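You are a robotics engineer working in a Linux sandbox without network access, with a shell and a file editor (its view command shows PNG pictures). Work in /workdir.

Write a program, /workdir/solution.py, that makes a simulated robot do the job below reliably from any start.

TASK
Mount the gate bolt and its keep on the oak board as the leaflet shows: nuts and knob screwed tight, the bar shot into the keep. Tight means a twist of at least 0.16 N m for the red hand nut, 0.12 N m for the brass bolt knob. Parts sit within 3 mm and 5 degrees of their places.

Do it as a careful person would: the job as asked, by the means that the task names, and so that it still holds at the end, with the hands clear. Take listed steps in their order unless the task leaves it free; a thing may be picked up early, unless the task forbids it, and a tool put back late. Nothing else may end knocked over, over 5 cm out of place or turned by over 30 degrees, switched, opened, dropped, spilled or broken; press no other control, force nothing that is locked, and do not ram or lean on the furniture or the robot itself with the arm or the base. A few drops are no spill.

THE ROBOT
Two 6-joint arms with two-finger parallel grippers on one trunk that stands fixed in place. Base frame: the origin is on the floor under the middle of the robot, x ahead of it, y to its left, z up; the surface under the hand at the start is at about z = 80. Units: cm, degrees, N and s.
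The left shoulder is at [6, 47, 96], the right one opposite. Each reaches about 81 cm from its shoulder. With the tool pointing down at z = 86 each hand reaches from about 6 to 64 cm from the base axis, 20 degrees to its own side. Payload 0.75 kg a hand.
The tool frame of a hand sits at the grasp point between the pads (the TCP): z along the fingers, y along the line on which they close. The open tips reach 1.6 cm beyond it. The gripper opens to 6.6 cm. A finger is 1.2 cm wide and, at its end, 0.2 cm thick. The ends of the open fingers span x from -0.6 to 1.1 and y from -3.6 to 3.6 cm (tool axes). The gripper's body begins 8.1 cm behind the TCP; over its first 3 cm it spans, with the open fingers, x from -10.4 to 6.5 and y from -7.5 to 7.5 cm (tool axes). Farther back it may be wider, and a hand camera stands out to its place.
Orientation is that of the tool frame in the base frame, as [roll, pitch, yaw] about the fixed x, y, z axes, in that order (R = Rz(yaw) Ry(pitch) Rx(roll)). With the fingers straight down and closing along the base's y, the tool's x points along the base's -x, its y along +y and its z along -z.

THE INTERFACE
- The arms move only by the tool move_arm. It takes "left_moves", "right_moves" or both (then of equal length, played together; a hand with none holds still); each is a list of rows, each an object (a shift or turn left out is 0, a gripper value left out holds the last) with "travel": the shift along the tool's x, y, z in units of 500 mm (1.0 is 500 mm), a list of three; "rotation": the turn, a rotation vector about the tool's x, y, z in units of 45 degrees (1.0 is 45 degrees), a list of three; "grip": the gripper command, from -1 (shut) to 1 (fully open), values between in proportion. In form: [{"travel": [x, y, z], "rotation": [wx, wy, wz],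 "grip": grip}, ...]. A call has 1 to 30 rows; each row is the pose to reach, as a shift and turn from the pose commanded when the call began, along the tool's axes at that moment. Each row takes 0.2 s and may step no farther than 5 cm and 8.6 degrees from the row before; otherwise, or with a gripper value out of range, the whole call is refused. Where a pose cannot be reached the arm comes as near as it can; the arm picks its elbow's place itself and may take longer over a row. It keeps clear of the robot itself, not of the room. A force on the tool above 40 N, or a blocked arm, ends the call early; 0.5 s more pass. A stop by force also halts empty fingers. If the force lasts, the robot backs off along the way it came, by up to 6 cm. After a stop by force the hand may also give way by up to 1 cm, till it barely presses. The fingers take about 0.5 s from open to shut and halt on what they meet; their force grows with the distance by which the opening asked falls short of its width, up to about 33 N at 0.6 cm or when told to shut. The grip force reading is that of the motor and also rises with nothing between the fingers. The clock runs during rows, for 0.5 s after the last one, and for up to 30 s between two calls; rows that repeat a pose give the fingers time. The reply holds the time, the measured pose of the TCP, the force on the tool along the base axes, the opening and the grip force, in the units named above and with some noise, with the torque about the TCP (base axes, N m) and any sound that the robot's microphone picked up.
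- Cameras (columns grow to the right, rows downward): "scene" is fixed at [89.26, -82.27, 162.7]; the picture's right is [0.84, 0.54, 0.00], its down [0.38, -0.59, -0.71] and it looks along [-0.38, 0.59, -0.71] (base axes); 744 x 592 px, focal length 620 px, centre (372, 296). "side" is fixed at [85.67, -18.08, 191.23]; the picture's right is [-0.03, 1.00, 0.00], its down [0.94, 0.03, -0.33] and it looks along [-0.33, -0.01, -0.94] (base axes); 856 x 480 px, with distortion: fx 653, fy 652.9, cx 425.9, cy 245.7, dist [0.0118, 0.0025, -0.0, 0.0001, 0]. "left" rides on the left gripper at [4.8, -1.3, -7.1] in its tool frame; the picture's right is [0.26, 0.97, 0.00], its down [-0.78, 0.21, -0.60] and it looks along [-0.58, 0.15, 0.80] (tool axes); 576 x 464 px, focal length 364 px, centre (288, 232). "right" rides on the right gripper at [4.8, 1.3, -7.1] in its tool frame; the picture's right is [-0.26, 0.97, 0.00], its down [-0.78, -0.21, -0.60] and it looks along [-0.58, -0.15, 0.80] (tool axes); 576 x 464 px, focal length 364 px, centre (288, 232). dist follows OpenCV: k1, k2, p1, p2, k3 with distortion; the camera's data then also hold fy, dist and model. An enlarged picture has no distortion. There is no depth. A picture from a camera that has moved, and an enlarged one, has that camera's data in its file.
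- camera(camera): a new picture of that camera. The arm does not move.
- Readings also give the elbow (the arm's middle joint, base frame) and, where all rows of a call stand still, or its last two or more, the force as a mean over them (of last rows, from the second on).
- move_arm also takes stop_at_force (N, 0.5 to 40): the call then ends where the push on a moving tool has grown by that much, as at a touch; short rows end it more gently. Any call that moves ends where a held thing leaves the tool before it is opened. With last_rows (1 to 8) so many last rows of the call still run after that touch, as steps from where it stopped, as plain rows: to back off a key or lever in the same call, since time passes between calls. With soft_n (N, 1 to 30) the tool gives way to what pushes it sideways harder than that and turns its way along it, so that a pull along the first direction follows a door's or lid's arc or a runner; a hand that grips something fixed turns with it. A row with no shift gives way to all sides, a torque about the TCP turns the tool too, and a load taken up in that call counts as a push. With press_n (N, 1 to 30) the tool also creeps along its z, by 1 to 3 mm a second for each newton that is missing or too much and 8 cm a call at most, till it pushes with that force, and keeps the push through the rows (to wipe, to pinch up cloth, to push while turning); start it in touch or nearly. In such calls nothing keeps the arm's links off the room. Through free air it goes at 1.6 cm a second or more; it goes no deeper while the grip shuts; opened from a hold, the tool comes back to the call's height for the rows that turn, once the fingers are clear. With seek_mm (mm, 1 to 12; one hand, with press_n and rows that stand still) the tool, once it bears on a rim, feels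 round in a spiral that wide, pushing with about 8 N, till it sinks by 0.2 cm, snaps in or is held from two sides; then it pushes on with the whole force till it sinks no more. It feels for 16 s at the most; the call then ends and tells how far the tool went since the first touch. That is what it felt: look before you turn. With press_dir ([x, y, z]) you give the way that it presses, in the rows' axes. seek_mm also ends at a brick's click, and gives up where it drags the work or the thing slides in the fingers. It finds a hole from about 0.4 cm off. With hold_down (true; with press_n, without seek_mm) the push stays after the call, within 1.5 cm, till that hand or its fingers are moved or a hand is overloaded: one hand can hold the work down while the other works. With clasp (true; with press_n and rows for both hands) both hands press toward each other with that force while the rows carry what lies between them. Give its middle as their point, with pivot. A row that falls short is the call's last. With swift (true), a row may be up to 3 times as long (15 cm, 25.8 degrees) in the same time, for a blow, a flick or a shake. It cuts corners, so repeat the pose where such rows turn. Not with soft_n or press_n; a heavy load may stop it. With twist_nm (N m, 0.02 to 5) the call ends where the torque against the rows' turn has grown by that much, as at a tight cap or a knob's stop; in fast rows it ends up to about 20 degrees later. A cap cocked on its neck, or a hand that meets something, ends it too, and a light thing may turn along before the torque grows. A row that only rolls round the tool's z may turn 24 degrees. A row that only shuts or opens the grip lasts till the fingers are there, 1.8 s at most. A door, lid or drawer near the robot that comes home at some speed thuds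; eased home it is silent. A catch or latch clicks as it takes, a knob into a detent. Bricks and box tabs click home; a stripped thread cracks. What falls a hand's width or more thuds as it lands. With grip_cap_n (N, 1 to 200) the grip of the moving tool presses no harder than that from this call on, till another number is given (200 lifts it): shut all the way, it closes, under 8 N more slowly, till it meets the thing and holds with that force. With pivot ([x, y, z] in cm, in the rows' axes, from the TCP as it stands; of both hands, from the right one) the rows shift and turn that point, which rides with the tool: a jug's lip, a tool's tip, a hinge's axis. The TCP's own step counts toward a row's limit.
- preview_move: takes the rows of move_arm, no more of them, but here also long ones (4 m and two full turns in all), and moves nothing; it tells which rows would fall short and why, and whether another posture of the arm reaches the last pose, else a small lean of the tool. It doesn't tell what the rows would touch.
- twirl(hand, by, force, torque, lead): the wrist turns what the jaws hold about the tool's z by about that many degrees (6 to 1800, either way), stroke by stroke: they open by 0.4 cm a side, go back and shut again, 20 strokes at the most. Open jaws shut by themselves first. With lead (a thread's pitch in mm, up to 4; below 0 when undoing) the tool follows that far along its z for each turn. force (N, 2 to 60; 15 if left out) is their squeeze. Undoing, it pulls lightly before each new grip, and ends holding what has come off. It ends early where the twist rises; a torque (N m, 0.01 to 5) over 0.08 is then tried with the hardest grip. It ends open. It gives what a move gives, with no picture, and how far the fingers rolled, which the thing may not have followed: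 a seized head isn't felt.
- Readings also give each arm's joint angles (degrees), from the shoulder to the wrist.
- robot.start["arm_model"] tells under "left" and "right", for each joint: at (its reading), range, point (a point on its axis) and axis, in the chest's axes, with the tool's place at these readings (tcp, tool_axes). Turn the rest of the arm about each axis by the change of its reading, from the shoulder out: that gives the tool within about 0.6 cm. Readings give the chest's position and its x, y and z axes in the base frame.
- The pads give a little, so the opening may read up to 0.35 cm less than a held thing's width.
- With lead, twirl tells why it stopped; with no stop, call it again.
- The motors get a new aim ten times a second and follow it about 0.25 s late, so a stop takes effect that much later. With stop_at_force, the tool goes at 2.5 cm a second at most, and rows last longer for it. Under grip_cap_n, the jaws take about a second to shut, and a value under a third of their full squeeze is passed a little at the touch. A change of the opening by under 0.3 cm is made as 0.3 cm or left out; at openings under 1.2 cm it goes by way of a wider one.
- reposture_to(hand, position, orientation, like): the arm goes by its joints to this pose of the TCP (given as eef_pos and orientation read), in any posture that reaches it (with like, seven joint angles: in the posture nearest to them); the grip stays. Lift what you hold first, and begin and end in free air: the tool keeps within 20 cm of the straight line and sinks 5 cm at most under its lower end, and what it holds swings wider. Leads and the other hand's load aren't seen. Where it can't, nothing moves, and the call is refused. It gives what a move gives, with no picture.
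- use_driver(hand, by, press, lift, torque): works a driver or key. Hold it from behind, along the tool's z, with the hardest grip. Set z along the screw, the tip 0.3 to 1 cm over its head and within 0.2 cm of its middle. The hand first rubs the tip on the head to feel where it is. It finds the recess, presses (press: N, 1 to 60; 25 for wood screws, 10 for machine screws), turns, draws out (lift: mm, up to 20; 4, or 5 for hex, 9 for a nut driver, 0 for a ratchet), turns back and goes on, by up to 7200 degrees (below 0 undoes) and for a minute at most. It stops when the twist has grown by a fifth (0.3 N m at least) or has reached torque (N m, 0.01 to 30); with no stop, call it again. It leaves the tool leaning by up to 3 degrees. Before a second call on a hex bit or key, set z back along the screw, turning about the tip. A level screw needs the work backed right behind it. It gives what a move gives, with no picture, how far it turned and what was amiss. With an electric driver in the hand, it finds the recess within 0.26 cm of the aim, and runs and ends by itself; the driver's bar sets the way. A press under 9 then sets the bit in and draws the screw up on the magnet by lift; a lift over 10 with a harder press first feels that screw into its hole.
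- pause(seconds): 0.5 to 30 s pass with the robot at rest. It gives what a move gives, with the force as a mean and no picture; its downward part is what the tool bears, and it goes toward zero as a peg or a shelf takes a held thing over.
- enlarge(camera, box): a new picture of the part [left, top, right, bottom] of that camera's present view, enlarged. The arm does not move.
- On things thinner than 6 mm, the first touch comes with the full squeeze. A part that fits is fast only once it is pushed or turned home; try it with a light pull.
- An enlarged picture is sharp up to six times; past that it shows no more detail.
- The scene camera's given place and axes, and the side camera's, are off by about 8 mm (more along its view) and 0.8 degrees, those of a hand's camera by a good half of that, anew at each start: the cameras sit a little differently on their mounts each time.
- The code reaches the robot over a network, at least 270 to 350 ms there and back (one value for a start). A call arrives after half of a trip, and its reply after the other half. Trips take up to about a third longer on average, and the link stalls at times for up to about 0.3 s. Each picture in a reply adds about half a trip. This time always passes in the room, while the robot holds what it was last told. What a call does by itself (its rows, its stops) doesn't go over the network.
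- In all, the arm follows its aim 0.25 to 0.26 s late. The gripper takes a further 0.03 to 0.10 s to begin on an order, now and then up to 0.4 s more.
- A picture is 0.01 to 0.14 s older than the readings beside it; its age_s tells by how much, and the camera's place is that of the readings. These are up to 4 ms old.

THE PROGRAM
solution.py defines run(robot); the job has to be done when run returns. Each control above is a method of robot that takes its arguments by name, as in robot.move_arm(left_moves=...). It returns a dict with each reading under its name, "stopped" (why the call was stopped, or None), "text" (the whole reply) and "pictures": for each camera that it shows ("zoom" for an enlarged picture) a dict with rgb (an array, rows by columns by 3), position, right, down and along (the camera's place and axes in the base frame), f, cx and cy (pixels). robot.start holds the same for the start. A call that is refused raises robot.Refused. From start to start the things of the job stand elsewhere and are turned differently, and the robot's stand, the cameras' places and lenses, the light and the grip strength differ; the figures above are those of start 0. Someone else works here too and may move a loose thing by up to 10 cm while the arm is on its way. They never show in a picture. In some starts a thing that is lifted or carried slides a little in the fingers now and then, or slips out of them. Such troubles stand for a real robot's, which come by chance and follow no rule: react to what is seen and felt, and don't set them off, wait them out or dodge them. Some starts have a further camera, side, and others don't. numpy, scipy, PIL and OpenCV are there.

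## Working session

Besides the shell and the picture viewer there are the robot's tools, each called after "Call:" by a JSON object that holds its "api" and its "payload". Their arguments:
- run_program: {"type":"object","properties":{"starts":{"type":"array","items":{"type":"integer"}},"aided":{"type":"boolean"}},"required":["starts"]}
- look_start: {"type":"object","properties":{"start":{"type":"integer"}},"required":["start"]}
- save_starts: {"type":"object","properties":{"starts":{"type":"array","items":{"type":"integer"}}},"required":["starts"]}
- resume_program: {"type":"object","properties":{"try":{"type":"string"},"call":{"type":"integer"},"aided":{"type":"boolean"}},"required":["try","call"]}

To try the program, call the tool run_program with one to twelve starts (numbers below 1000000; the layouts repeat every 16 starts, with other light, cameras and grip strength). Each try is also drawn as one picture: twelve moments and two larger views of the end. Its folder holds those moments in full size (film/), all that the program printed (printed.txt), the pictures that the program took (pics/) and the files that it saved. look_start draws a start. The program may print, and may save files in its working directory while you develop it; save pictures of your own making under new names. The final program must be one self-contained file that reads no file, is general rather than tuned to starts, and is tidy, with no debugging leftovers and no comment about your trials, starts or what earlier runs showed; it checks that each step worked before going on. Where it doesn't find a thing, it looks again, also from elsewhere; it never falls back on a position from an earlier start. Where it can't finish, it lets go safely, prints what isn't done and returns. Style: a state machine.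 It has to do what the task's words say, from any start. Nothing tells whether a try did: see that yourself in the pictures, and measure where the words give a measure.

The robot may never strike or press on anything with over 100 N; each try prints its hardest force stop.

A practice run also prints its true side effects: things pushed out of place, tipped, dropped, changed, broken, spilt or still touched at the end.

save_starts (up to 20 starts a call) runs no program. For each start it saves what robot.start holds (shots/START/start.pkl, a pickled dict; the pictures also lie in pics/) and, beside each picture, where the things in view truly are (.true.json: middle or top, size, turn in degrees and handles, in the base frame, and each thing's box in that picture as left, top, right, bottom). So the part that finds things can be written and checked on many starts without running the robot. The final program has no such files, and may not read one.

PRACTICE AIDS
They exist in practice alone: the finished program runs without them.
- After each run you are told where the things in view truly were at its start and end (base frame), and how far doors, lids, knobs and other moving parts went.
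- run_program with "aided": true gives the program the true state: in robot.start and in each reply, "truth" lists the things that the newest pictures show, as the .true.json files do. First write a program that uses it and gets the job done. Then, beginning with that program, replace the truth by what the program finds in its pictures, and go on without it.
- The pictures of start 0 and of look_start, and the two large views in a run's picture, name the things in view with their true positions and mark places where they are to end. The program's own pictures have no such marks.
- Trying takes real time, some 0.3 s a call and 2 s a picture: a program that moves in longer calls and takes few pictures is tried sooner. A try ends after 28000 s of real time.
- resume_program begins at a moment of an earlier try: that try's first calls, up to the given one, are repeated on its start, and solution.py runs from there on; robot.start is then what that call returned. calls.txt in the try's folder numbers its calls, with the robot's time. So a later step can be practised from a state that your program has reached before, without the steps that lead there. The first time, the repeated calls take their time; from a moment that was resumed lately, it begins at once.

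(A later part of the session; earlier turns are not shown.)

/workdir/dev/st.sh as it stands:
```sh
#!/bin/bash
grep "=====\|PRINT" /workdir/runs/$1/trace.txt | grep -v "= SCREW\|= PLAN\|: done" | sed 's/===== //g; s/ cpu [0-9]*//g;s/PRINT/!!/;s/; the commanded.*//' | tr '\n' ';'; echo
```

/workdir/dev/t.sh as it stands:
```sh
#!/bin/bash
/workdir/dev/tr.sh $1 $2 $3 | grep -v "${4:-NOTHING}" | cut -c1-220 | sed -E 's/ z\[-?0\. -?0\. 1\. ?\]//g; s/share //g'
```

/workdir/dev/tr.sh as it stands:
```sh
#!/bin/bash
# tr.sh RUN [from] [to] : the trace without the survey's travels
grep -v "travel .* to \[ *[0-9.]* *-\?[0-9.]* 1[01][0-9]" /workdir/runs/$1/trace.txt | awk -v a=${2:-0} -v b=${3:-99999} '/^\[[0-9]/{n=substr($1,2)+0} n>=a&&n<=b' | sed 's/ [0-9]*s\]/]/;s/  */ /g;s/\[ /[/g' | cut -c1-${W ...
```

View /tmp/a.png

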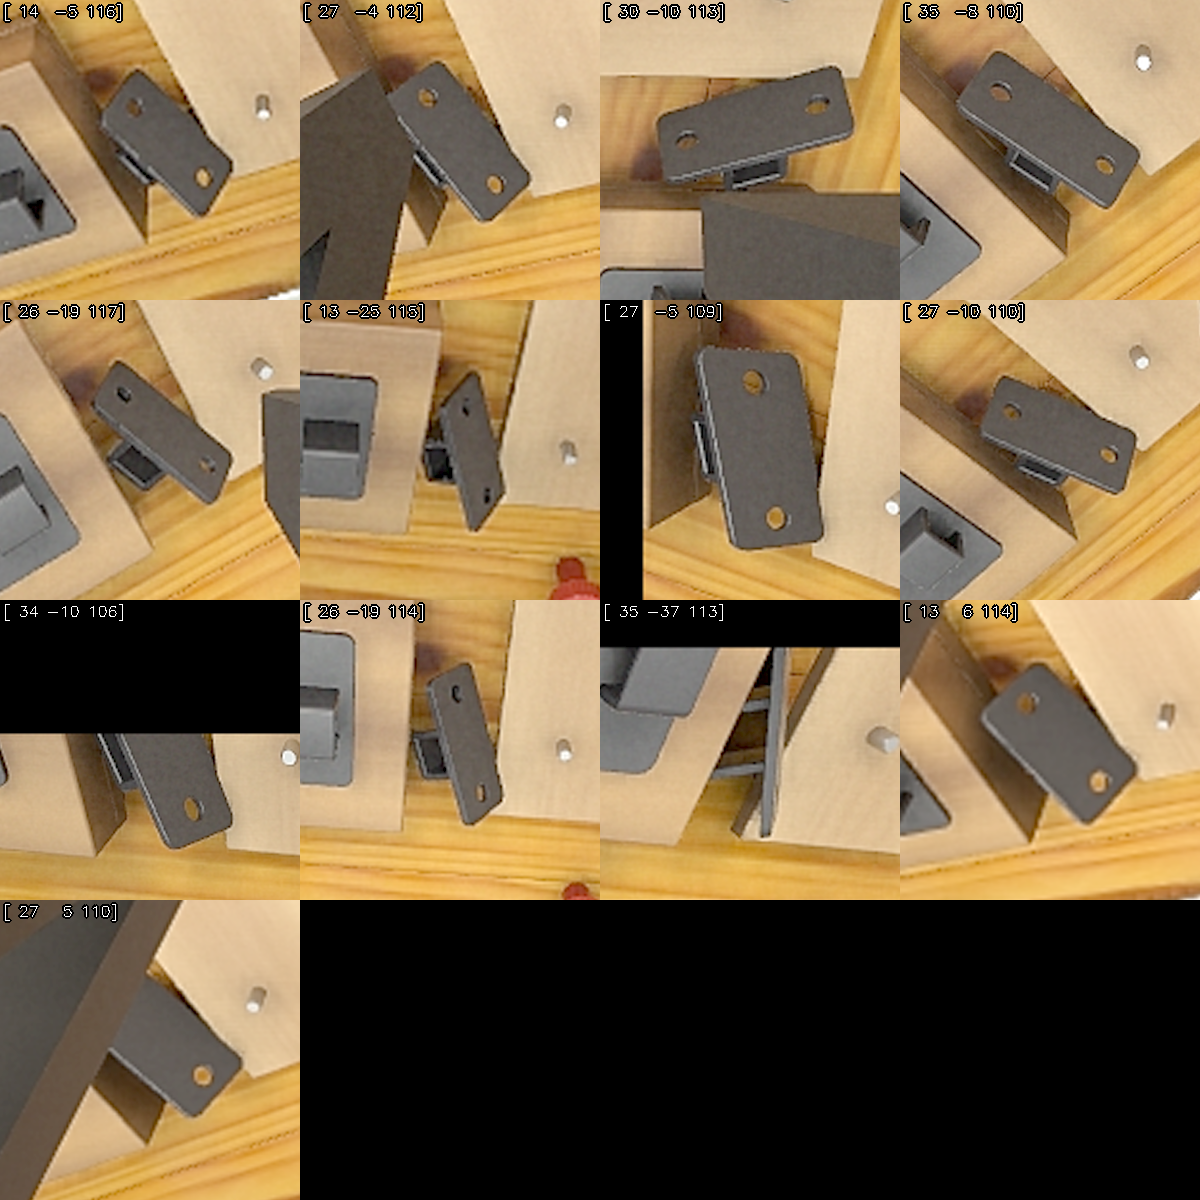

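```bash
cd /workdir; dev/st.sh 047_start96 | tr ';' '\n' | awk -F'[][ ]' '$2>700' | tr '\n' ';'; echo; dev/t.sh 047_start96 790 925 "settle\|sight_marks" | head -90
```

```text
[731 1479s] TIGHTEN nut 3;[749 1507s] HAUL bar;[766 1542s] PICK bar;[779 1570s] INSERT bar;[804 1619s] SHOOT bar;[852 1708s] !! bar, shoot: the left arm cannot reach that far;[852 1708s] RECOVER bar;[856 1714s] SURVEY bar;[897 1788s] HAUL bar;[917 1844s] SHOOT bar;[921 1850s] !! bar, shoot: the bar is not seen in the guides;[921 1850s] RECOVER bar;[925 1858s] SURVEY bar;[966 1931s] REVIEW bar;[970 1960s] !! bar, plan: the bar is not found;[970 1960s] RECOVER bar;[974 1969s] SURVEY bar;[1015 2045s] REVIEW bar;[1019 2077s] SHOOT bar;[1023 2084s] !! bar, shoot: the bar is not seen in the guides;[1023 2084s] RECOVER bar;[1027 2093s] SURVEY bar;[1068 2165s] REVIEW bar;[1072 2200s] !! bar, plan: the bar is not found;[1072 2200s] RECOVER bar;[1076 2210s] SURVEY bar;[1117 2283s] REVIEW bar;[1121 2318s] !! bar, plan: the bar is not found;[1121 2318s] RECOVER bar;[1125 2328s] SURVEY bar;[1166 2400s] REVIEW bar;[1170 2434s] !! bar, plan: the bar is not found;[1170 2434s] RECOVER bar;[1174 2444s] SURVEY bar;[1215 2520s] REVIEW bar;[1219 2552s] !! bar, plan: the bar is not found;[1219 2552s] GIVE_UP bar;[1224 2566s] !! not done: bar, knob;
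[794] watch_bar 0.51 d[0. 0. 0.03] [-0.02 -0.02 0.01] | 0.77 d[-0. 0.01 0. ] [0. 0. 0.43] [0.77, 0.73, 0.73] rel [-15.49 -0.04 1.01] yaw0.2
[794] feed None gate -16.50 x -15.49
[796] watch_bar 0.52 d[-1.2 0. 0.03] [-0.02 -0.02 0.02] | 0.51 d[-0.02 -0.18 -0.01] [0. 0. -0.81] [0.51, 0.49, 0.48] rel [-13.64 0.09 1.05] z[0.01 -0. 1. ] ya
[798] watch_bar 0.52 d[0.01 0. 0.03] [-0.01 -0.02 -0.06] | 0.53 d[-0.03 -0.29 -0.03] [-0. 0. 0.05] [0.53, 0.52, 0.18] rel [-11.56 0.01 0.91] z[0.01 0. 1. ] ya
[800] watch_bar 0.50 d[-0. 0.01 0.03] [-0.01 -0.02 -0.02] | 0.47 d[-0.01 0.16 -0.01] [-0. -0. -0.47] [0.46, 0.47, 0.13] rel [-9.55 0.01 0.87] z[0.02 -0. 1. ] 
[802] watch_bar 0.50 d[0.13 -0.02 0.02] [-0.01 -0.01 -0.04] | 0.51 d[0. 0.23 0.01] [-0. 0. 0.32] [0.49, 0.51, 0.23] rel [-7.55 -0. 0.81] z[0.02 0. 1. ] yaw0.0
[804] ===== SHOOT bar cpu 120
[806] travel left to [41.14 2.63 88.97] lean 28 miss [0.05 -0.21 0.32] q [44. 35. 77. 26. 53. -62.]
[808] sight_oak 0.58 d[-0.06 -0.1 -0.19] [-0.15 0.23 0.3 ] [40.16 -14.4 83.37] z[0. -0.01 1. ] yaw-92.6
[808] refit bar 0.81 d[-0.25 0.02 0.09] [0.2 0.16 -0.11] [-7.8 0.02 1.04] yaw-0.1
[812] close_in miss [-0.04 -0.06 -0.06 -0.15 0.25 -0.03] w1.26
[813] choose_watcher 0.48 d[0.16 -0. 0.02] [-0.02 -0.01 -0.74] scene [0.11, 0.12, 0.13, 0.14, 0.14, 0.19, 0.25, 0.48, 0.48]
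[815] watch_bar 0.48 d[0.02 0.04 0.02] [-0.02 -0.01 -0.18] | 0.50 d[-0. 0.23 -0.01] [-0. -0. -1.35] [0.5, 0.5, 0.44] rel [-7.61 0.01 1. ] z[0.02 -0.01 1. ] ya
[822] watch_bar 0.47 d[-0.08 0.52 0.02] [-0.02 -0.01 -2.08] | 0.47 d[0.01 0.32 0.01] [-0. -0. -0.78] [0.46, 0.47, 0.21] rel [-6.67 0.01 1. ] z[0.02 -0. 1. ] y
[824] watch_bar 0.48 d[-1.15 -0.12 0.02] [-0.02 -0.01 0.7 ] | 0.49 d[-0.01 0.22 -0.01] [-0. 0. 1.15] [0.49, 0.47, 0.49] rel [-6.75 0.01 1.01] z[0.03 0.01 1. ]
[830] watch_bar 0.48 d[0.14 0.47 0.02] [-0.02 -0.01 -2.08] | 0.55 d[-0.01 0.04 -0.01] [-0. 0. -1.46] [0.5, 0.55, 0.26] rel [-6.72 0.01 0.9 ] z[0.04 -0. 1. ] y
[832] watch_bar 0.48 d[-1.2 -0.01 0.02] [-0.02 -0.01 0.12] | 0.54 d[-0. -0.07 -0. ] [-0. 0. 0.38] [0.54, 0.53, 0.47] rel [-6.73 0.01 0.87] z[0.02 -0. 1. ] yaw
[839] watch_bar 0.47 d[1.04 0.54 0.02] [-0.01 -0.01 -1.84] | 0.52 d[-0. 0.09 -0.01] [-0. 0. -1.28] [0.47, 0.52, 0.23] rel [-6.71 0.01 0.94] z[0.03 -0.01 1. ] 
[841] watch_bar 0.46 d[0.02 0.03 0.02] [-0.01 -0.01 -0.17] | 0.52 d[0. 0.01 0. ] [0. 0. 2.41] [0.44, 0.33, 0.52] rel [-6.72 0.01 1.03] z[0.02 0.01 1. ] yaw1.1
[846] watch_bar 0.45 d[0.02 0.08 0.02] [-0.01 -0.01 -0.42] | 0.84 d[-0. -0.15 -0. ] [-0. 0. -0.02] [0.84, 0.74, 0.15] rel [-5.53 -0.05 1. ] z[0.03 -0. 1. ] ya
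[846] feed None gate -6.50 x -5.53
[848] watch_bar 0.42 d[-1.04 -0. 0.01] [-0.01 -0.01 -0.07] | 0.55 d[-0. 0.45 -0. ] [-0. 0. 0.22] [0.5, 0.55, 0.37] rel [-3.39 -0.04 1.08] z[0.02 -0. 1. ] yaw-
[852] feed FAIL gate -2.80 x -2.32
[852] PRINT bar, shoot: the left arm cannot reach that far
[852] ===== RECOVER bar cpu 131
[856] ===== SURVEY bar cpu 131
[897] measure_joints 338 [array([0.5 , 0.41, -0.47, -0.06, -1.75, -0.94]), array([0.36, -0.05, 0.58, -2.68, -0.83, -1.04])]
[897] survey missed [] oak [41.68 -17.88 83.5 ] yaw-98.6 
 knob [51.3 7.78 81.25] z[-0.46 0.88 0.15] yaw117.5
[897] ===== PLAN bar cpu 150
[897] better_berth right cost 0.3 from [41.68 -17.88 83.5 ] yaw-98.6 to [40.67 -14.53 83.51] yaw-89.5
[897] ===== HAUL bar cpu 150
[899] travel right to [42.65 -11.6 89.71] lean 0 miss [0.39 -0.11 1.22] q [44. 36. 70. 0. 75. 143.]
[901] sight_oak 0.63 d[0.08 -0.11 0. ] [0.25 0.1 0.26] [41.56 -17.95 83.5 ] yaw-98.3
[909] close_in miss [0.03 -0.04 -0.05 -0.01 0.12 -0.08] w1.94
[917] sight_oak 0.67 d[0.01 0.02 -0.02] [0.02 0.03 0.23] [41.31 -15.52 83.49] yaw-90.7
[917] ===== PLAN bar cpu 153
[917] ===== SHOOT bar cpu 153
[919] travel right to [41.49 -2.21 89.12] lean 20 miss [-0.08 0.18 -0.04] q [47. 37. 69. 16. 60. 131.]
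[921] sight_oak 0.68 d[0.04 -0.02 0.04] [0.42 -1.41 0.23] [41.29 -15.57 83.53] z[-0.01 0.02 1. ] yaw-90.5
[921] refit bar 0.43 d[0.05 0.03 0.06] [-0.12 4.98 -0.95] [-7.8 0.02 1.04] yaw-0.1
[921] PRINT bar, shoot: the bar is not seen in the guides
[921] ===== RECOVER bar cpu 154
[925] ===== SURVEY bar cpu 154
```

```bash
cd /workdir; dev/st.sh 047_start97 | cut -c1-1500; echo; dev/st.sh 047_start103 | tr ';' '\n' | awk -F'[][ ]' '$2>650' | tr '\n' ';'
```

```text
[0 0s] CALIBRATE bolt plate;[48 73s] PICK bolt plate;[60 123s] RELAY bolt plate;[66 136s] PICK bolt plate;[69 148s] PICK bolt plate;[82 169s] SEAT bolt plate;[101 197s] CHECK bolt plate;[103 197s] PICK keep;[105 204s] !! keep, pick: the keep is not where it was;[105 204s] RECOVER keep;[109 211s] SURVEY keep;[150 282s] PICK keep;[168 341s] RELAY keep;[168 341s] !! keep, relay: the left arm cannot reach that far;[168 341s] RECOVER keep;[177 357s] SURVEY keep;[218 429s] PICK keep;[234 486s] SEAT keep;[253 515s] CHECK keep;[255 515s] PICK nut 1;[269 539s] SEAT nut 1;[357 739s] TIGHTEN nut 1;[408 842s] TIGHTEN nut 1;[420 864s] PICK nut 2;[433 889s] SEAT nut 2;[464 941s] TIGHTEN nut 2;[524 1066s] TIGHTEN nut 2;[571 1160s] TIGHTEN nut 2;[603 1210s] TIGHTEN nut 2;[616 1232s] HAUL nut 3;[634 1268s] PICK nut 3;[647 1296s] SEAT nut 3;[746 1530s] TIGHTEN nut 3;[764 1561s] HAUL bar;[785 1600s] PICK bar;[788 1611s] PICK bar;[799 1627s] INSERT bar;[825 1678s] SHOOT bar;[848 1714s] SHOOT bar;[860 1736s] SHOOT bar;[874 1760s] PICK knob;[887 1789s] RELAY knob;[893 1804s] PICK knob;[905 1829s] HAND_OVER knob;[920 1857s] SEAT knob;[968 1939s] !! knob, seat: the knob has tipped in the fingers;[968 1939s] RECOVER knob;[978 1960s] SURVEY knob;[1019 2034s] PICK knob;[1035 2082s] RELAY knob;[1042 2100s] PICK knob;[1057 2129s] HAND_OVER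 knob;[1074 2160s] SEAT knob;[1123 2249s] !! knob, seat: the knob has tipped in the fingers;[1123 2249s] RECOVER knob;[1135 2274s] SURVEY knob;[1176 2344s] PICK knob;[1

[668 1344s] HAUL bar;[688 1383s] PICK bar;[698 1411s] !! bar, pick: the left arm stopped in row 6 (left hand): the force on the tool passed its limit at 51 N (the readings are from after the stop);[698 1411s] RECOVER bar;[702 1417s] SURVEY bar;[744 1488s] PICK bar;[754 1534s] RELAY bar;[761 1552s] PICK bar;[772 1578s] HAND_OVER bar;[773 1581s] !! bar, hand_over: the right arm stopped in row 4 (right hand): the held thing left the tool;[773 1581s] RECOVER bar;[777 1587s] SURVEY bar;[819 1657s] PICK bar;[834 1709s] RELAY bar;[840 1721s] PICK bar;[862 1769s] HAND_OVER bar;[863 1772s] !! bar, hand_over: the right arm stopped in row 5 (right hand): the held thing left the tool;[863 1772s] RECOVER bar;[867 1778s] SURVEY bar;[909 1854s] PICK bar;[921 1904s] HAND_OVER bar;[944 1956s] INSERT bar;[967 1998s] SHOOT bar;[1000 2049s] LOOSEN bar;[1021 2084s] SHOOT bar;[1054 2153s] TIGHTEN nut 3;[1067 2174s] PICK knob;[1080 2202s] HAND_OVER knob;[1097 2236s] SEAT knob;[1184 2456s] TIGHTEN knob;[1198 2480s] INSPECT knob;[1203 2490s] SLIDE knob;[1216 2519s] INSPECT knob;
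```

```bash
cd /workdir; cat dev/src/70_hands.py; sed -n 315,335p dev/src/80_job.py
```

```text
# ---------------------------------------------------------------- handling

# Where each hand looks from: x, y to its own side, z, yaw to its own side, lean.
OUTLOOKS = [(17, 24, 112, 0, 0), (18, 4, 111, -10, 0), (31, 2, 107, -20, 0), (30, 12, 107, 55, 0), (40, 8, 105, 0, 12),
            (42, 22, 110, 0, 8), (30, 18, 111, 0, 0), (40, 35, 110, 0, 8), (26, 36, 112, 20, 0)]
PARKS = (15, 30, 113), (26, 45, 116)


class Hands:
    """Both arms at work over the bench."""

    def __init__(self, robot, bench):
        self.robot, self.bench, self.arms = robot, bench, [Arm(robot, side) for side in ("right", "left")]
        self.fixed = {name: View(robot.start["pictures"][name]) for name in ("scene", "side")
                      if name in robot.start["pictures"]}
        self.spread = np.diag(np.tile(OFFSETS, 2) ** 2)
        self.watcher, self.misses = None, []  # the fixed camera that follows the bar, and those that have lost it

    def other(self, arm):
        return self.arms[1 - self.arms.index(arm)]

    def room(self, arm, but=None, clutter=()):
        other = self.other(arm)
        held = Thing(other.held.kind, other.load).boxes if other.held else []
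        return Room([*self.bench.boxes(but), *held, *clutter], other.bulk(other.q, other.width))

    def travel(self, arm, T):
        """Swings the arm to a pose, rising on the way as far as it takes to clear all things."""
        arm.realign()
        room, t = self.room(arm, clutter=self.bench.clutter()), np.linspace(0, 1, 25)[:, None]
        line = arm.q + t * (arm.joints_for(T) - arm.q)
        hump = np.sin(np.pi / 2 * np.minimum(1, 4 * np.minimum(t, 1 - t))) * [0, -1, 0, 0, 1, 0]
        P = arm.held.corners if arm.held else PAD[None]
        load = np.vstack([np.c_[P.mean(0) + k * (P - P.mean(0)), np.zeros(len(P))] for k in (1, 0.6, 0.2)])
        way = t[:, 0] * (np.linalg.norm(T[:3, 3] - arm.T[:3, 3]) + np.ptp(line[:, 5]) / 8)
        low, high = np.minimum(line, arm.chain.low + 7), np.maximum(line, arm.chain.high - 7)
        routes = []
        for rise in (0, 3, 6, 10, 15, 22):
            route = np.clip(line + rise * hump, low, high)
            gaps = np.array([room.gaps(np.vstack([arm.bulk(q, arm.width), placed(arm.chain.forward(q), load)])).min()
                             for q in route])
            needed = np.minimum(2.5, np.minimum(gaps[0] + 0.3 * way, gaps[-1] + 0.3 * way[::-1]) - 0.3)
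            routes.append(((needed - gaps).max(), route))
            if routes[-1][0] <= 0:
                break
        path = arm.paced(min(routes, key=lambda r: r[0])[1], 2.4 if arm.held else 3.2)
        arm.follow(path + path[-1:])

    def park(self, arm):
        """Takes the hand out of the way, to where it hides least of the oak board from the scene camera."""
        def hidden(T):
            board = apply(self.bench.oak.T, list(itertools.product(range(-16, 11, 2), (-5, 0, 5), [0])))
            balls, eye = arm.bulk(arm.joints_for(T), arm.WIDEST), self.fixed["scene"].T[:3, 3]
            return sum(apart(np.linspace([*p, 0.5], [*eye, 0.5], 60), balls).min() < 0 for p in board)

        poses = [pointing_down((x, y * arm.sign, z)) for x, y, z in PARKS]
        T = min(poses, key=hidden) if self.bench.oak else poses[0]
        if np.linalg.norm(arm.miss(T)) > 8:
            self.travel(arm, T)

    def look_round(self, variation, calibrate=False):
        """Pictures of the whole bench from both hands; each variation looks from other places."""
        views, k = [], variation % 4
        for arm in self.arms:
            self.park(arm)
        for arm in self.arms:
            if arm.opening < arm.WIDEST:
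                arm.jaws(arm.WIDEST)
            for i, (x, y, z, yaw, lean) in enumerate(OUTLOOKS[:9 if arm.sign > 0 or variation else 7]):
                y, z, yaw = y + (0, 3, 1, 5)[k], z - (0, 1, 4, 2)[k], yaw + (0, 20, -20, 40)[k]
                self.travel(arm, pose(rot(-lean * Y), (x, y * arm.sign, z)) @ pointing_down((0, 0, 0), yaw * arm.sign))
                if calibrate and i >= 2 and arm.mount is arm.given_mount:
                    measure_mount(arm)
                views.append(arm.look())
            self.park(arm)
        for view in views:
            view.arm.mask_fingers(view)
        self.spread, matches = measure_joints(self.arms, views, self.spread)
        return views, matches

    def cover_load(self, arm, view):
        for part in arm.held.boxes if arm.held else []:
            signs = ROD_CORNERS if arm.held.kind in ROUND else BOX_CORNERS
            view.cover(corners([part], view.T @ inv(arm.mount), signs), 0.008 * view.f)
        return view

    def vantage(self, arm, T, points, heights=(3, 5)):
        """A pose near T from which the camera sees these points past the fingers and what they hold."""
        room, lens, options = self.room(arm), arm.lens, []
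        across = unit(T[:3, 1] * [1, 1, 0])
        for x, y, z in itertools.product((0, -2.5, 2.5, 5), (0, -4, 4, -7, 7), heights):
            A = shift(x * np.cross(across, -Z) + y * across + z * Z) @ T
            lens.T, lens.width = A @ arm.mount, arm.width
            arm.mask_fingers(lens)
            hidden = 1 - self.cover_load(arm, lens).shows(points).mean()
            options.append((10 * hidden + 0.3 * np.linalg.norm([x, y, z]), A))
        cost, A = cheapest([cost for cost, _ in options], lambda i: (
            options[i][0] + 0.3 * strain(arm, options[i][1], arm.width, room, 0.0), options[i][1]))
        return A if np.isfinite(cost) else arm.within_reach(shift(0, 0, heights[0]) @ T, 4.0)

    def hover(self, arm, points, yaw=0):
        """Takes the open hand to where it sees these points on the oak board from above, at about that yaw."""
        points, room = apply(self.bench.oak.T, points), self.room(arm)
        poses = {aside: pointing_down((*points.mean(0)[:2], self.bench.oak.T[2, 3] + 6), yaw + aside)
                 for aside in range(-180, 180, 30)}
        T = poses[min(poses, key=lambda aside: strain(arm, poses[aside], arm.WIDEST, room) + abs(aside) / 60)]
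        self.park(self.other(arm))
        arm.jaws(arm.WIDEST)
        self.travel(arm, self.vantage(arm, T, points, (3, 6)))

    def glance(self, arm, points):
        """The hand's whole view, and an enlarged one of these points on the oak board."""
        return [self.cover_load(arm, view) for view in (arm.look(), arm.look(apply(self.bench.oak.T, points), 1.5))]

    def sight_oak(self, arm, points, but=None):
        """Measures the oak board's pose, most exactly near these points on it; returns the pictures.
        Its height and its level are changed only as far as the pictures plainly show them."""
        oak, views = self.bench.oak, self.glance(arm, points)
        sights, frame = [(self.bench.assembly(but), view) for view in views], shift(np.mean(points, 0))
        level = pose(swing(oak.T[:3, 2], Z) @ oak.T[:3, :3], apply(oak.T, frame[:3, 3])) @ inv(frame)
        firm, loose = (1, 1, 0.01, 0.06, 0.06, 3), (1, 1, 0.3, 0.6, 0.6, 3)
        fits = [fit(sights, oak.T, sigma, spans, level, frame)
                for sigma in (firm, loose) for spans in (CLOSE_SPANS, (1.2, 0.8) + CLOSE_SPANS)]
        T, share = surest(fits[:2] + [(T, share - 0.04) for T, share in fits[2:]])
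        if share < 0.5:
            starts = [oak.T @ frame @ shift(x, y, 0) @ turn(yaw * Z) @ inv(frame)
                      for x, y in ((0, 0), (1.2, 0), (-1.2, 0), (0, 1.2), (0, -1.2)) for yaw in (0, -9, 9)]
            T, share = surest([(T, share)] + [fit(sights, start, loose, (1.2, 0.8) + CLOSE_SPANS, frame=frame)
                                              for start in starts])
        if share < 0.4:
            raise Setback("the oak board is not where it was")
        oak.T = T
        return views

    def sight_marks(self, views, marks, but=None):
        """Shifts the oak board's pose a little, until it is where the pictures show it: as a whole, and then
        what lies close to these marks."""
        oak, sigma, frame = self.bench.oak, (0.12, 0.12, 0.01, 0.01, 0.01, 0.8), shift(np.mean(marks, 0))
        for near in (None, marks):
            sights = [(self.bench.assembly(but, near), view) for view in views]
            T, share = fit(sights, oak.T, sigma, CLOSE_SPANS[1:] + (0.07,), frame=frame)
            if share > 0.4:
                oak.T = T

    def sight_held(self, arm):
        """Measures how the part sits in the fingers."""
        held = arm.held
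        if abs(arm.width - arm.grip.width + 0.12) > 0.33:
            raise Setback(f"the {arm.side} hand has no proper hold on the {held.kind.name}")
        view = arm.look(apply(arm.T, held.corners))
        view.T, frame = arm.mount, inv(held.T) @ shift(PAD)
        sigma, last = (0.4, 0.08, 0.3, 4 if arm.grip.width > 5 else 1.5, 6, 1.5), held.T
        if held.kind is BAR:  # its shiny faces show too little of their depth and their roll
            sigma, last = (0.3, 0.015, 0.03, 0.05, 0.7, 0.3), gripped(BAR, held.T)
        if held.kind in ROUND:
            sigma, last = (0.4, 0.08, 0.3, 0.6, 6, 0.6), gripped(held.kind, held.T)

        def from_slip(x=0, z=0, tilt=0):
            start = shift(PAD + [x, 0, z]) @ turn(tilt * Y) @ shift(-PAD) @ last
            T, share = fit_close(held.kind, [view], start, sigma, CLOSE_SPANS, frame)
            if held.kind is KNOB:  # seen end on, its bare outline would fit too easily
                share = 0.5 + (share - 0.5) * min(1, edge_points(KNOB.shape, T, view)[4].sum() / 80)
            return T, share - 0.01 * bool(tilt) - 0.06 * bool(x or z)

        end_on = held.kind is KNOB and arm.grip.use == MOUNT
        T, share = surest(from_slip(tilt=tilt) for tilt in (range(-24, 25, 6) if end_on else [0]))
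        if share < max(0.6, held.kind.sure):
            slips = itertools.product([0] if held.kind is BAR else (-0.6, 0, 0.6), (0, 0.5), (-28, -14, 0, 14, 28))
            T, share = surest([(T, share), *itertools.starmap(from_slip, slips)])
        if share < (0.6 if held.kind is BAR else 0.7) * held.kind.sure:
            raise Setback(f"the {held.kind.name} is not seen in the {arm.side} hand")
        held.T = T
        return view

    def overview(self, arm, camera, shifts):
        """A picture from a fixed camera, and the oak board's pose in it, sought at these shifts from the known."""
        oak, fixed = self.bench.oak, self.fixed[camera]
        half = fixed.size / 8
        middle = np.clip(fixed.project(apply(oak.T, -5 * X)), half, fixed.size - half)
        box = [int(round(v)) for v in np.r_[middle - half, middle + half]]
        view = View(self.robot.enlarge(camera=camera, box=box)["pictures"]["zoom"])
        view.T = fixed.T
        arm.mask_fingers(view, own=False)
        for *middle, radius in np.vstack([either.bulk(either.q, either.width) for either in self.arms]):
            view.cover(middle + radius * ROD_CORNERS[:, :2] @ view.T[:3, :2].T)
        shape, sigma = self.bench.assembly("bar"), (1, 1, 0.01, 0.01, 0.01, 2)
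        T, share = surest(fit([(shape, view)], oak.T @ shift(*xy, 0), sigma, (1.2, 0.8) + CLOSE_SPANS[:4])
                          for xy in shifts)
        if share < 0.35 or edge_points(shape, T, view)[4].sum() < 80:
            self.misses.append(camera)
            raise Setback(f"the {camera} camera does not show the oak board")
        return view, flat(T, oak.T)

    def choose_watcher(self, arm):
        """Finds a fixed camera that shows the oak board, and sets its pose so that it sees the board where the arm
        knows it to be. Without one the bar goes in by the arm's readings, and is looked at afterwards."""
        self.watcher = None
        for camera in sorted(self.fixed, key=self.misses.count):
            if not self.watcher and self.misses.count(camera) < 3:
                with contextlib.suppress(Setback):
                    _, T = self.overview(arm, camera, itertools.product((0, -1.7, 1.7), repeat=2))
                    self.fixed[camera].T, self.watcher = self.bench.oak.T @ inv(T) @ self.fixed[camera].T, camera

    def watch_bar(self, arm):
        """Sets the oak board's pose by the bar in the hand, as the fixed camera shows the two.
        The bar's ends are mostly hidden, so along its length the arm's readings count."""
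        if not self.watcher:
            return
        oak, sigma = self.bench.oak, (0.01, 0.3, 0.01, 0.01, 0.01, 0.5)
        view, seen = self.overview(arm, self.watcher, ((0, 0), (1.2, 0)))
        oak.T = seen
        T, share = surest(self.bench.fit_part("bar", BAR, arm.load @ shift(aside * Y), [view], sigma, CLOSE_SPANS[1:])
                          for aside in (0, -0.4, 0.4))
        if share > 0.45:
            D = inv(arm.load) @ flat(T, arm.load)
            oak.T = flat(arm.load @ inv(pose(D[:3, :3], D[1, 3] * Y)) @ inv(arm.load) @ seen, seen)
        if (inv(oak.T) @ arm.load)[0, 3] > GATES[0] + 0.9:  # the guide holds the two in line
            oak.T = oak.T @ shift(0, -apply(inv(arm.load) @ oak.T, [REAR_GUIDE + 1, 0, BAR_Z])[1], 0)
        self.fixed[self.watcher].T = oak.T @ inv(seen) @ view.T

    def close_in(self, arm, T, grip, force=200):
        """Brings the open fingers the last short way to the pose T and shuts them."""
        near = T @ shift(0, 0, -0.8)
        if np.linalg.norm(arm.miss(T, PAD)[:3]) > 1.2:
            arm.slide_to(near, 0.8)
            arm.settle(near, PAD, T[:3, 2], 0.08, 0.4)
        arm.slide_to(T, 0.4, learn=False)
        if np.linalg.norm(arm.miss(T, PAD)[:3]) > 0.12:
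            arm.trim(T, PAD, T[:3, 2], 0.05)
        if np.linalg.norm(arm.miss(T, PAD)[:3]) > 0.4:
            arm.settle(T, PAD, T[:3, 2], 0.2)
        arm.jaws(0, force)
        if abs(arm.width - grip.width + 0.12) > 0.33:
            raise Setback(f"the {arm.side} hand closed to {arm.width:.1f} cm, not on {grip.width:.1f} cm")

    def grasp(self, arm, thing, pick, view, lying):
        """Takes a part of which a first picture has been taken from behind the grip."""
        kind = thing.kind
        arm.slide_to(thing.T @ pick.T @ shift(0, 0, -2.5))
        views, sigma = [view, arm.look(thing.corners)], 0.5 * np.array((kind if lying else as_offered(kind)).sigma)
        T, share = fit_close(kind, views, thing.T, sigma, CLOSE_SPANS)
        if share < kind.sure:  # it may have shifted between the two pictures
            latest, its_share = fit_close(kind, views[1:], thing.T, sigma, CLOSE_SPANS)
            T, share = (latest, its_share) if its_share > share + 0.1 else (T, share)
        if share < 0.75 * kind.sure:
            raise Setback(f"the {kind.name} is not where it was")
        thing.T = self.bench.rested(kind, alike(kind, T, thing.T), view) if lying else alike(kind, T, thing.T)
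        target = thing.T @ pick.T
        self.close_in(arm, target, pick.grip)
        arm.held, arm.grip = Thing(kind, gripped(kind, inv(arm.T) @ thing.T)), pick.grip

    def let_go(self, arm, gap=1.4, back=4.0):
        arm.held = None
        arm.jaws(arm.width + gap)
        self.back_off(arm, back)

    def back_off(self, arm, back):
        """Draws the hand back along the fingers, as far as the arm reaches."""
        for share in (1, 0.6, 0.3):
            T = arm.T @ shift(0, 0, -back * share)
            if arm.chain.solve(T, 1.0) is not None:
                return arm.slide_to(T)

    def set_down(self, arm, spot):
        """Puts the held part down loose, feeling for the ground."""
        self.travel(arm, arm.within_reach(shift(0, 0, 3) @ spot @ inv(arm.held.T)))
        with contextlib.suppress(Setback):
            self.sight_held(arm)
        T = arm.within_reach(spot @ inv(arm.held.T))
        arm.slide_to(shift(0, 0, 0.6) @ T)
        for depth in (0.25, 0.55, 0.9):
            arm.slide_to(shift(0, 0, -depth) @ T, 0.3, learn=False)
            if arm.miss(shift(0, 0, -depth) @ T, PAD)[2] < -0.2:
                break
        self.bench.loose.append(Thing(arm.held.kind, levelled(arm.held.kind, arm.load)))
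        self.let_go(arm)

    def lower(self, arm, goal, entry, depth):
        """Lowers the held part over its goal till it is that deep past the entry; returns how far past the entry
        it is then seen. If it bears on the rim, it feels round in a spiral."""
        def at(height, aside=0j):
            return shift(aside.real, aside.imag, height) @ goal @ inv(arm.held.T)

        def sunk():
            self.sight_held(arm)
            return entry + goal[2, 3] - arm.load[2, 3]

        arm.slide_to(at(entry + 0.35), 0.8)
        arm.settle(at(entry + 0.25), arm.held.T[:3, 3], within=0.04, slack=0.12)
        arm.slide_to(at(entry - depth), 0.2, learn=False)
        arm.follow([arm.joints_for(at(entry - depth))] * 3, False, press=2.0)
        past = sunk()
        if past > 0.4 * depth or past < -0.4 or angle(arm.load[:3, 2], Z) > (8 if arm.held.kind in ROUND else 12):
            return past
        turns = np.linspace(0, 3, 27)
        spiral = min(0.28, 1.5 * depth) * np.minimum(turns / 2.5, (3 - turns) / 0.5) * np.exp(2j * np.pi * turns)
        heights = entry - past - np.interp(turns, (0, 2.5, 3), (0.05, 0.1, depth))
        arm.follow([arm.joints_for(at(*step)) for step in zip(heights, spiral)], False, press=1.5)
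        return sunk()

    def sight_move(self, arm, marks, move, but=None):
        """How much of a move that the hand has just made the oak board has gone along with."""
        oak, frame = self.bench.oak.T, shift(np.mean(marks, 0))
        sights = [(self.bench.assembly(but), view) for view in self.glance(arm, marks)]
        sigma = np.r_[0.05 + 0.2 * np.abs(move @ oak[:3, :3]), 0.3, 0.3, 0.5]
        T, _ = surest([fit(sights, shift(part * move) @ oak, sigma, CLOSE_SPANS[2:], frame=frame)
                       for part in (0, 0.35, 0.7)])
        return ((T - oak) @ frame)[:3, 3]

    def is_fast(self, arm, marks):
        """Tries the held part with a light pull. The oak board may come up with it, so the pictures have to tell."""
        self.sight_marks(self.glance(arm, marks), marks)
        rest = arm.T
        arm.slide_to(shift(0, 0, 0.9) @ rest, 0.25, learn=False)
        rise = (arm.T - rest)[:3, 3]
        fast = (rise - self.sight_move(arm, marks, rise))[2] < 0.35
        if fast:
            arm.slide_to(rest, 0.3, learn=False)
        return fast

    def is_down(self, arm, goal):
        """Presses the held part lightly onto its goal; true if it is seen to get there."""
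        arm.slide_to(shift(0, 0, -0.15) @ goal @ inv(arm.held.T), 0.3, learn=False)
        self.sight_held(arm)
        return arm.load[2, 3] - goal[2, 3] < 0.6

    def wind(self, arm, T, degrees, press):
        """Turns a gripped part, now at T, clockwise by that much, pressing on it; true if it met its seat."""
        G, angles = inv(T) @ arm.T, np.linspace(2, degrees, int(degrees / 8) + 2)
        for leg in np.array_split(angles, len(angles) // 31 + 1):
            path = [arm.joints_for(T @ shift(0, 0, -0.05 - PITCH * a / 360) @ turn(-a * Z) @ G) for a in leg]
            if arm.follow(path, False, press, twist_nm=0.07) or arm.twist > 0.13:
                return True
        return False
        return share > 0.42 and np.linalg.norm(off[:3]) < 0.45 and np.linalg.norm(off[3:]) < 5

    def check(self):
        """Looks whether the plate or the keep lies flat on its studs."""
        part = Thing(self.step.kind, self.step.place)
        if not self.is_in_place(part):
            raise Setback(f"the {part.kind.name} does not seem to lie in its place")
        self.bench.mounted[self.step.name] = part
        return self.finish_step()

    def regrip(self, spin, force):
        """Takes hold of the part that is being screwed, at that spin of the hand; returns the part's pose."""
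        arm, step, bench, hands, grip = self.arm, self.step, self.bench, self.hands, SCREWING[self.step.kind]
        part = bench.mounted[step.name]

        def place():
            return bench.oak.T @ shift(part.T[:3, 3]) @ turn(spin * Z)

        far = np.linalg.norm(arm.miss(place() @ grip.T, PAD)[:3]) > 1.5
        arm.held = None
        arm.jaws(grip.opening)
```

```bash
cd /workdir; cat dev/src/30_arm.py
```

```text
# ---------------------------------------------------------------- the arms

class Setback(Exception):
    """A step did not go as planned."""


class Chain:
    """An arm's six turning joints, from the robot's own description of them."""

    def __init__(self, start, side):
        model = start["arm_model"][side]
        chest = pose(squared_up(start["chest axes"]), start["chest position"])
        self.used = [i for i, (low, high) in enumerate(model["range"]) if high > low]
        self.low, self.high = np.array(model["range"])[self.used].T
        self.at = np.array(model["at"])[self.used]
        self.points = apply(chest, np.array(model["point"])[self.used])
        self.axes = unit(np.array(model["axis"])[self.used] @ chest[:3, :3].T)
        self.tool = chest @ pose(squared_up(model["tool_axes"]), model["tcp"])
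        straight_wrist = np.r_[self.at[:3], 0, 0, 0]
        self.tool, self.axes, self.points = self.links(straight_wrist)
        self.at, self.shoulder = straight_wrist, self.points[1]
        self.wrist = apply(inv(self.tool), self.points[4])
        self.length = np.linalg.norm(np.diff(self.points[[1, 2, 4]], axis=0), axis=1).sum()

    def links(self, q):
        """The tool's pose, the joints' axes and a point on each."""
        R, p, axes, points = np.eye(3), np.zeros(3), [], []
        for axis, point, change in zip(self.axes, self.points, q - self.at):
            axes.append(R @ axis)
            points.append(R @ point + p)
            step = rot(axis * change)
            R, p = R @ step, p + R @ (point - step @ point)
        return pose(R, p) @ self.tool, np.array(axes), np.array(points)

    def forward(self, q):
        return self.links(q)[0]

    def slopes(self, q):
        T, axes, points = self.links(q)
        return np.vstack([np.radians(np.cross(axes, T[:3, 3] - points)).T, axes.T])

    def polished(self, T, q):
        for _ in range(3):
            J = self.slopes(q)
            q = q + np.linalg.solve(J.T @ J + 1e-6 * np.eye(6), J.T @ difference(T, self.forward(q)))
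        return q

    def solve(self, T, margin=4.0):
        """The joint angles for the pose T, elbow up and that far within their ranges, or None."""
        shoulder, elbow, wrist = self.points[[1, 2, 4]]
        upper, fore = elbow - shoulder, wrist - elbow
        goal = apply(T, self.wrist) - shoulder
        a, b = np.linalg.norm(upper), np.linalg.norm(fore)
        cosine = (goal @ goal - a * a - b * b) / (2 * a * b)
        if abs(cosine) >= 1:
            return None
        base = angle_about(self.axes[0], upper + fore, goal)
        bend = np.degrees(np.arccos(cosine)) - angle(upper, fore)
        R0, R2 = rot(self.axes[0] * base), rot(self.axes[2] * bend)
        lift = angle_about(self.axes[1], upper + R2 @ fore, R0.T @ goal)
        B = np.stack([self.axes[3], self.axes[4], np.cross(self.axes[3], self.axes[4])], 1)
        W = B.T @ (R0 @ rot(self.axes[1] * lift) @ R2).T @ T[:3, :3] @ self.tool[:3, :3].T @ B
        hand = np.arctan2([W[1, 0], np.hypot(W[1, 0], W[2, 0]), W[0, 1]], [-W[2, 0], W[0, 0], W[0, 2]])
        q = self.at + np.r_[base, lift, bend, np.degrees(hand)]
        inside = (q > self.low + margin).all() and (q < self.high - margin).all()
        return q if inside and q[4] > 2.5 * margin and q[2] > 2 * margin else None


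class Arm:
    """One arm, steered by its joints. Poses are true ones, as far as the calibration knows them."""

    FRICTION = np.array([0.12, 0.8, 0.28, 0.1, 0.1, 0.1])  # degrees by which each joint trails its aim
    GIVE = np.array([0, 0.17, 0.2, 0.5, 0.35, 0])  # degrees by which it gives, for a load of 1 N at 57 cm
    LEARNING = np.array([0.7, 0.5, 0.25, 0.25, 0.15, 0.4])
    WIDEST = 6.6

    def __init__(self, robot, side):
        self.robot, self.side, self.sign = robot, side, 1 if side == "left" else -1
        self.chain = Chain(robot.start, side)
        self.offsets, self.heading, self.sag = np.zeros((3, 6))
        self.take(robot.start)
        self.aim, self.opening = self.read.copy(), self.WIDEST
        self.astray = False  # whether the robot may have set its aim elsewhere than self.aim
        self.held = self.grip = None  # a Thing with its pose in the tool's frame, and the Grip on it
        self.lens = View(robot.start["pictures"][side])
        self.mount = self.given_mount = inv(self.T) @ self.lens.given

    @property
    def q(self):
        return self.read + self.offsets

    @property
    def T(self):
        return self.chain.forward(self.q)

    @property
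    def load(self):
        """The pose of what the hand holds."""
        return self.T @ self.held.T

    def take(self, reply):
        R = Rotation.from_euler("xyz", reply[f"{self.side}_orientation"], degrees=True).as_matrix()
        rough = np.array(reply[f"{self.side}_joint angles"])[self.chain.used]
        self.read = self.chain.polished(pose(R, reply[f"{self.side}_eef_pos"]), rough)
        self.width, self.reply = reply[f"{self.side}_grip_width"], reply
        return reply

    def play(self, rows, **options):
        """One call of rows (shift, turn); true if a torque that was asked for ended it."""
        moves = [dict(travel=list(p / 50), rotation=list(w / 45), grip=self.opening / 3.3 - 1) for p, w in rows]
        try:
            stopped = self.take(self.robot.move_arm(**{f"{self.side}_moves": moves}, **options))["stopped"]
        except self.robot.Refused as refusal:
            raise Setback(f"a move of the {self.side} arm was refused: {refusal}")
        self.astray |= bool(stopped) or "out of reach" in self.reply["text"]
        if stopped:
            self.aim, self.heading = self.read.copy(), np.zeros(6)
            if "torque" not in stopped or "twist_nm" not in options:
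                raise Setback(f"the {self.side} arm {stopped}")
        return bool(stopped)

    def realign(self):
        """Sets the robot's aim to self.aim outright, if it may have strayed; rows only ever shift it."""
        if not self.astray:
            return
        T, like = self.chain.forward(self.aim), self.reply[f"{self.side}_joint angles"]
        orientation = Rotation.from_matrix(T[:3, :3]).as_euler("xyz", degrees=True)
        with contextlib.suppress(self.robot.Refused):
            self.take(self.robot.reposture_to(hand=self.side, position=list(T[:3, 3]), orientation=list(orientation),
                                              like=list(like)))
            self.astray, self.sag = False, self.sag * (self.GIVE > 0)

    def spaced(self, aims):
        """These aims, with more between those that are too far apart for one row."""
        steps = [self.aim]
        for aim in aims:
            d = difference(self.chain.forward(aim), self.chain.forward(steps[-1]))
            count = 1 + int(max(np.linalg.norm(d[:3]) / 4.5, np.linalg.norm(d[3:]) / 8.3))
            steps += list(np.linspace(steps[-1], aim, count + 1)[1:])
        return steps[1:]

    def send(self, aims, **options):
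        aims = self.spaced(aims)
        while len(aims):
            start, rows, w = inv(self.chain.forward(self.aim)), [], np.zeros(3)
            for aim in aims[:30]:
                D = start @ self.chain.forward(aim)
                short = rotvec(D[:3, :3])
                w = min(short, short - 360 * unit(short), key=lambda v: np.linalg.norm(v - w))
                rows.append((D[:3, 3], w))
            if self.play(rows, **options):
                return True
            self.aim, aims = aims[len(rows) - 1], aims[len(rows):]
            if "out of reach" in self.reply["text"] and np.abs(self.aim - self.read).max() > 6:
                self.aim = self.read.copy()
                raise Setback(f"the {self.side} arm fell short of its aim")
        return False

    def follow(self, path, learn=True, press=0.0, **options):
        """Takes the joints along a path, each aimed ahead by what its friction and its load hold it back.
        Where the hand is to touch nothing, what it then misses is learnt as sag. Where it bears on something,
        it can press straight down by so many newtons; a deeper aim alone would also push it outward."""
        last, lead, aims = self.q, self.aim - self.read, []
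        moved = self.GIVE * press > 0
        droop = ((self.held.kind.weight if self.held else 0) - press) * self.chain.slopes(path[-1])[2] * self.GIVE
        for i, q in enumerate(path):
            moving = np.abs(q - last) > 0.02
            self.heading, last = np.where(moving, np.sign(q - last), self.heading), np.where(moving, q, last)
            moved |= moving
            gain = 0.65 if i < len(path) - 1 else 1.0
            lead = lead + gain * moved * (self.heading * self.FRICTION + self.sag + droop - lead)
            aims.append(last - self.offsets + lead)
        stopped = self.send(aims, **options)
        if learn and not stopped:
            self.sag = self.sag + self.LEARNING * np.clip(path[-1] - self.q, -0.8, 0.8) * moved
        return stopped

    def roll(self, degrees, rests=1):
        """Turns the last joint alone, after the jaws have reached their opening."""
        turns = np.r_[np.linspace(0, degrees, int(abs(degrees) / 22) + 2), [degrees] * rests]
        self.play([(np.zeros(3), w * Z) for w in turns])
        self.aim[5] += degrees
        self.heading[5], self.astray = np.sign(degrees), True

    def joints_for(self, T):
        q = self.chain.solve(T, 0.5)
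        if q is None:
            raise Setback(f"the {self.side} arm cannot reach that far")
        return self.chain.polished(T, q)

    def within_reach(self, T, limit=2.0):
        """The pose T, drawn towards the shoulder by what the arm lacks in reach, if that is within the limit."""
        inward = unit((self.chain.shoulder - T[:3, 3]) * [1, 1, 0])
        poses = (shift(way * inward) @ T for way in np.linspace(0, limit, 9))
        return next((A for A in poses if self.chain.solve(A, 2.0) is not None), T)

    def paced(self, route, speed):
        """Rows along a finely sampled route of joint angles, easing in and out; speed is in cm a row."""
        poses = [self.chain.forward(q) for q in route]
        steps = np.array([difference(b, a) for a, b in zip(poses, poses[1:])])
        effort = np.maximum(np.linalg.norm(steps[:, :3], axis=1) / speed,
                            np.linalg.norm(steps[:, 3:], axis=1) / min(6.5, 4 * speed))
        way = np.r_[0, np.cumsum(effort + 1e-6)]
        count = int(np.ceil(way[-1])) + 2
        pace = np.minimum(1, np.minimum(np.arange(1, count + 1) / 2, np.arange(count, 0, -1) / 2.5))
        marks = np.cumsum(pace) / pace.sum() * way[-1]
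        return list(np.stack([np.interp(marks, way, joint) for joint in np.transpose(route)], 1))

    def slide_to(self, T, speed=1.5, learn=True):
        """Moves the tool along a straight line."""
        start = self.T
        path = self.paced([self.q] + [self.joints_for(between(start, T, t / 8)) for t in range(1, 9)], speed)
        self.follow(path + path[-1:], learn)

    def miss(self, T, point=(0, 0, 0)):
        """How far a point of the tool, and the tool's turn, are from what the pose T asks."""
        return difference(T @ shift(point), self.T @ shift(point))

    def trim(self, T, point=(0, 0, 0), free=Z, slack=0.25):
        """A small step towards T. The point is held to its place across the direction free; the wrist,
        which has the least friction, does what is too fine for the large joints."""
        J = self.chain.slopes(self.q)
        J[:3] += np.radians(np.cross(J[3:].T, self.T[:3, :3] @ point)).T
        W = np.zeros((6, 6))
        W[:3, :3] = (np.eye(3) - np.outer(free, free)) / 0.02 + np.outer(free, free) / slack
        W[3:, 3:] = np.diag([1 / 0.7, 1 / 0.7, 1 / 0.25])
        effort = np.diag(np.array([0.2, 0.3, 0.3, 0.5, 0.5, 1.0]) ** -2)
        wanted, use = W @ self.miss(T, point), np.ones(6, bool)
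        for _ in range(2):
            A = W @ J * use
            step = np.linalg.solve(A.T @ A + effort, A.T @ wanted)
            use &= (np.abs(step) > [0.1, 0.25, 0.2, 0.04, 0.04, 0.08]) | (step * self.heading > 0.02)
        self.follow([self.q + step * t for t in (0.5, 0.85, 1, 1)])

    def settle(self, T, point=(0, 0, 0), free=Z, within=0.05, slack=0.25):
        """Trims until the point is that near its place; returns what is left."""
        for attempt in range(5):
            miss = self.miss(T, point)
            along = miss[:3] @ free
            across = np.linalg.norm(miss[:3] - along * free)
            near = across < within + 0.012 * attempt and abs(along) < slack
            if attempt == 4 or near and np.abs(miss[3:]).max() < 1.2:
                return across
            self.trim(T, point, free, slack)

    def jaws(self, opening, force=200):
        self.opening = float(np.clip(opening, 0, self.WIDEST))
        self.play([(np.zeros(3), np.zeros(3))], grip_cap_n=force)

    @property
    def twist(self):
        """The torque with which the hand turns what it holds about the fingers' axis."""
        return -self.T[:3, 2] @ self.reply[f"{self.side}_moment"]

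    def look(self, points=None, margin=0.6):
        """A picture from the hand's camera, enlarged round the given points if there are any."""
        if points is None:
            picture = self.robot.camera(camera=self.side)["pictures"][self.side]
        else:
            lens = self.lens
            lens.T = self.T @ self.mount
            uv = np.clip(lens.project(points), 0, lens.size)
            pad = margin * lens.f / max(np.median(lens.depth(points)), 3.0)
            half = lens.size / 2 * np.clip(((np.ptp(uv, axis=0) + 2 * pad) / lens.size).max(), 0.2, 1.0)
            middle = np.clip((uv.min(0) + uv.max(0)) / 2, half, lens.size - half)
            box = [int(round(v)) for v in np.r_[middle - half, middle + half]]
            picture = self.robot.enlarge(camera=self.side, box=box)["pictures"]["zoom"]
        view = View(picture)
        self.read = self.chain.polished(view.given @ inv(self.given_mount), self.read)
        view.T, view.arm, view.read, view.width = self.T @ self.mount, self, self.read, self.width
        self.mask_fingers(view)
        return view

    def bulk(self, q, opening):
        """The hand and the arm at these joint angles, as balls."""
        T, _, joints = self.chain.links(q)
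        links = [[*(joints[a] + t * (joints[b] - joints[a])), 4] for a, b in ((4, 2), (2, 1))
                 for t in (0, 0.25, 0.5, 0.75)]
        return np.vstack([placed(T, hand_balls(round(opening, 1), self.sign)), links])

    def mask_fingers(self, view, own=True):
        """Marks what the fingers hide in a picture, from the hand's own camera or from another."""
        T, width = (view.T @ inv(self.mount), view.width) if own else (self.T, self.width)
        view.covered[:] = False
        for side in (-1, 1):
            tip, knuckle, root = (finger_corners(side, width, length) for length in (0, 4.0, 7.5))
            view.cover(apply(T, np.vstack([tip, knuckle, root])), 0.006 * view.f)
            view.cover(apply(T, np.vstack([knuckle, root, knuckle + [0, 5 * side, 0], root + [0, 3 * side, 0]])))
```

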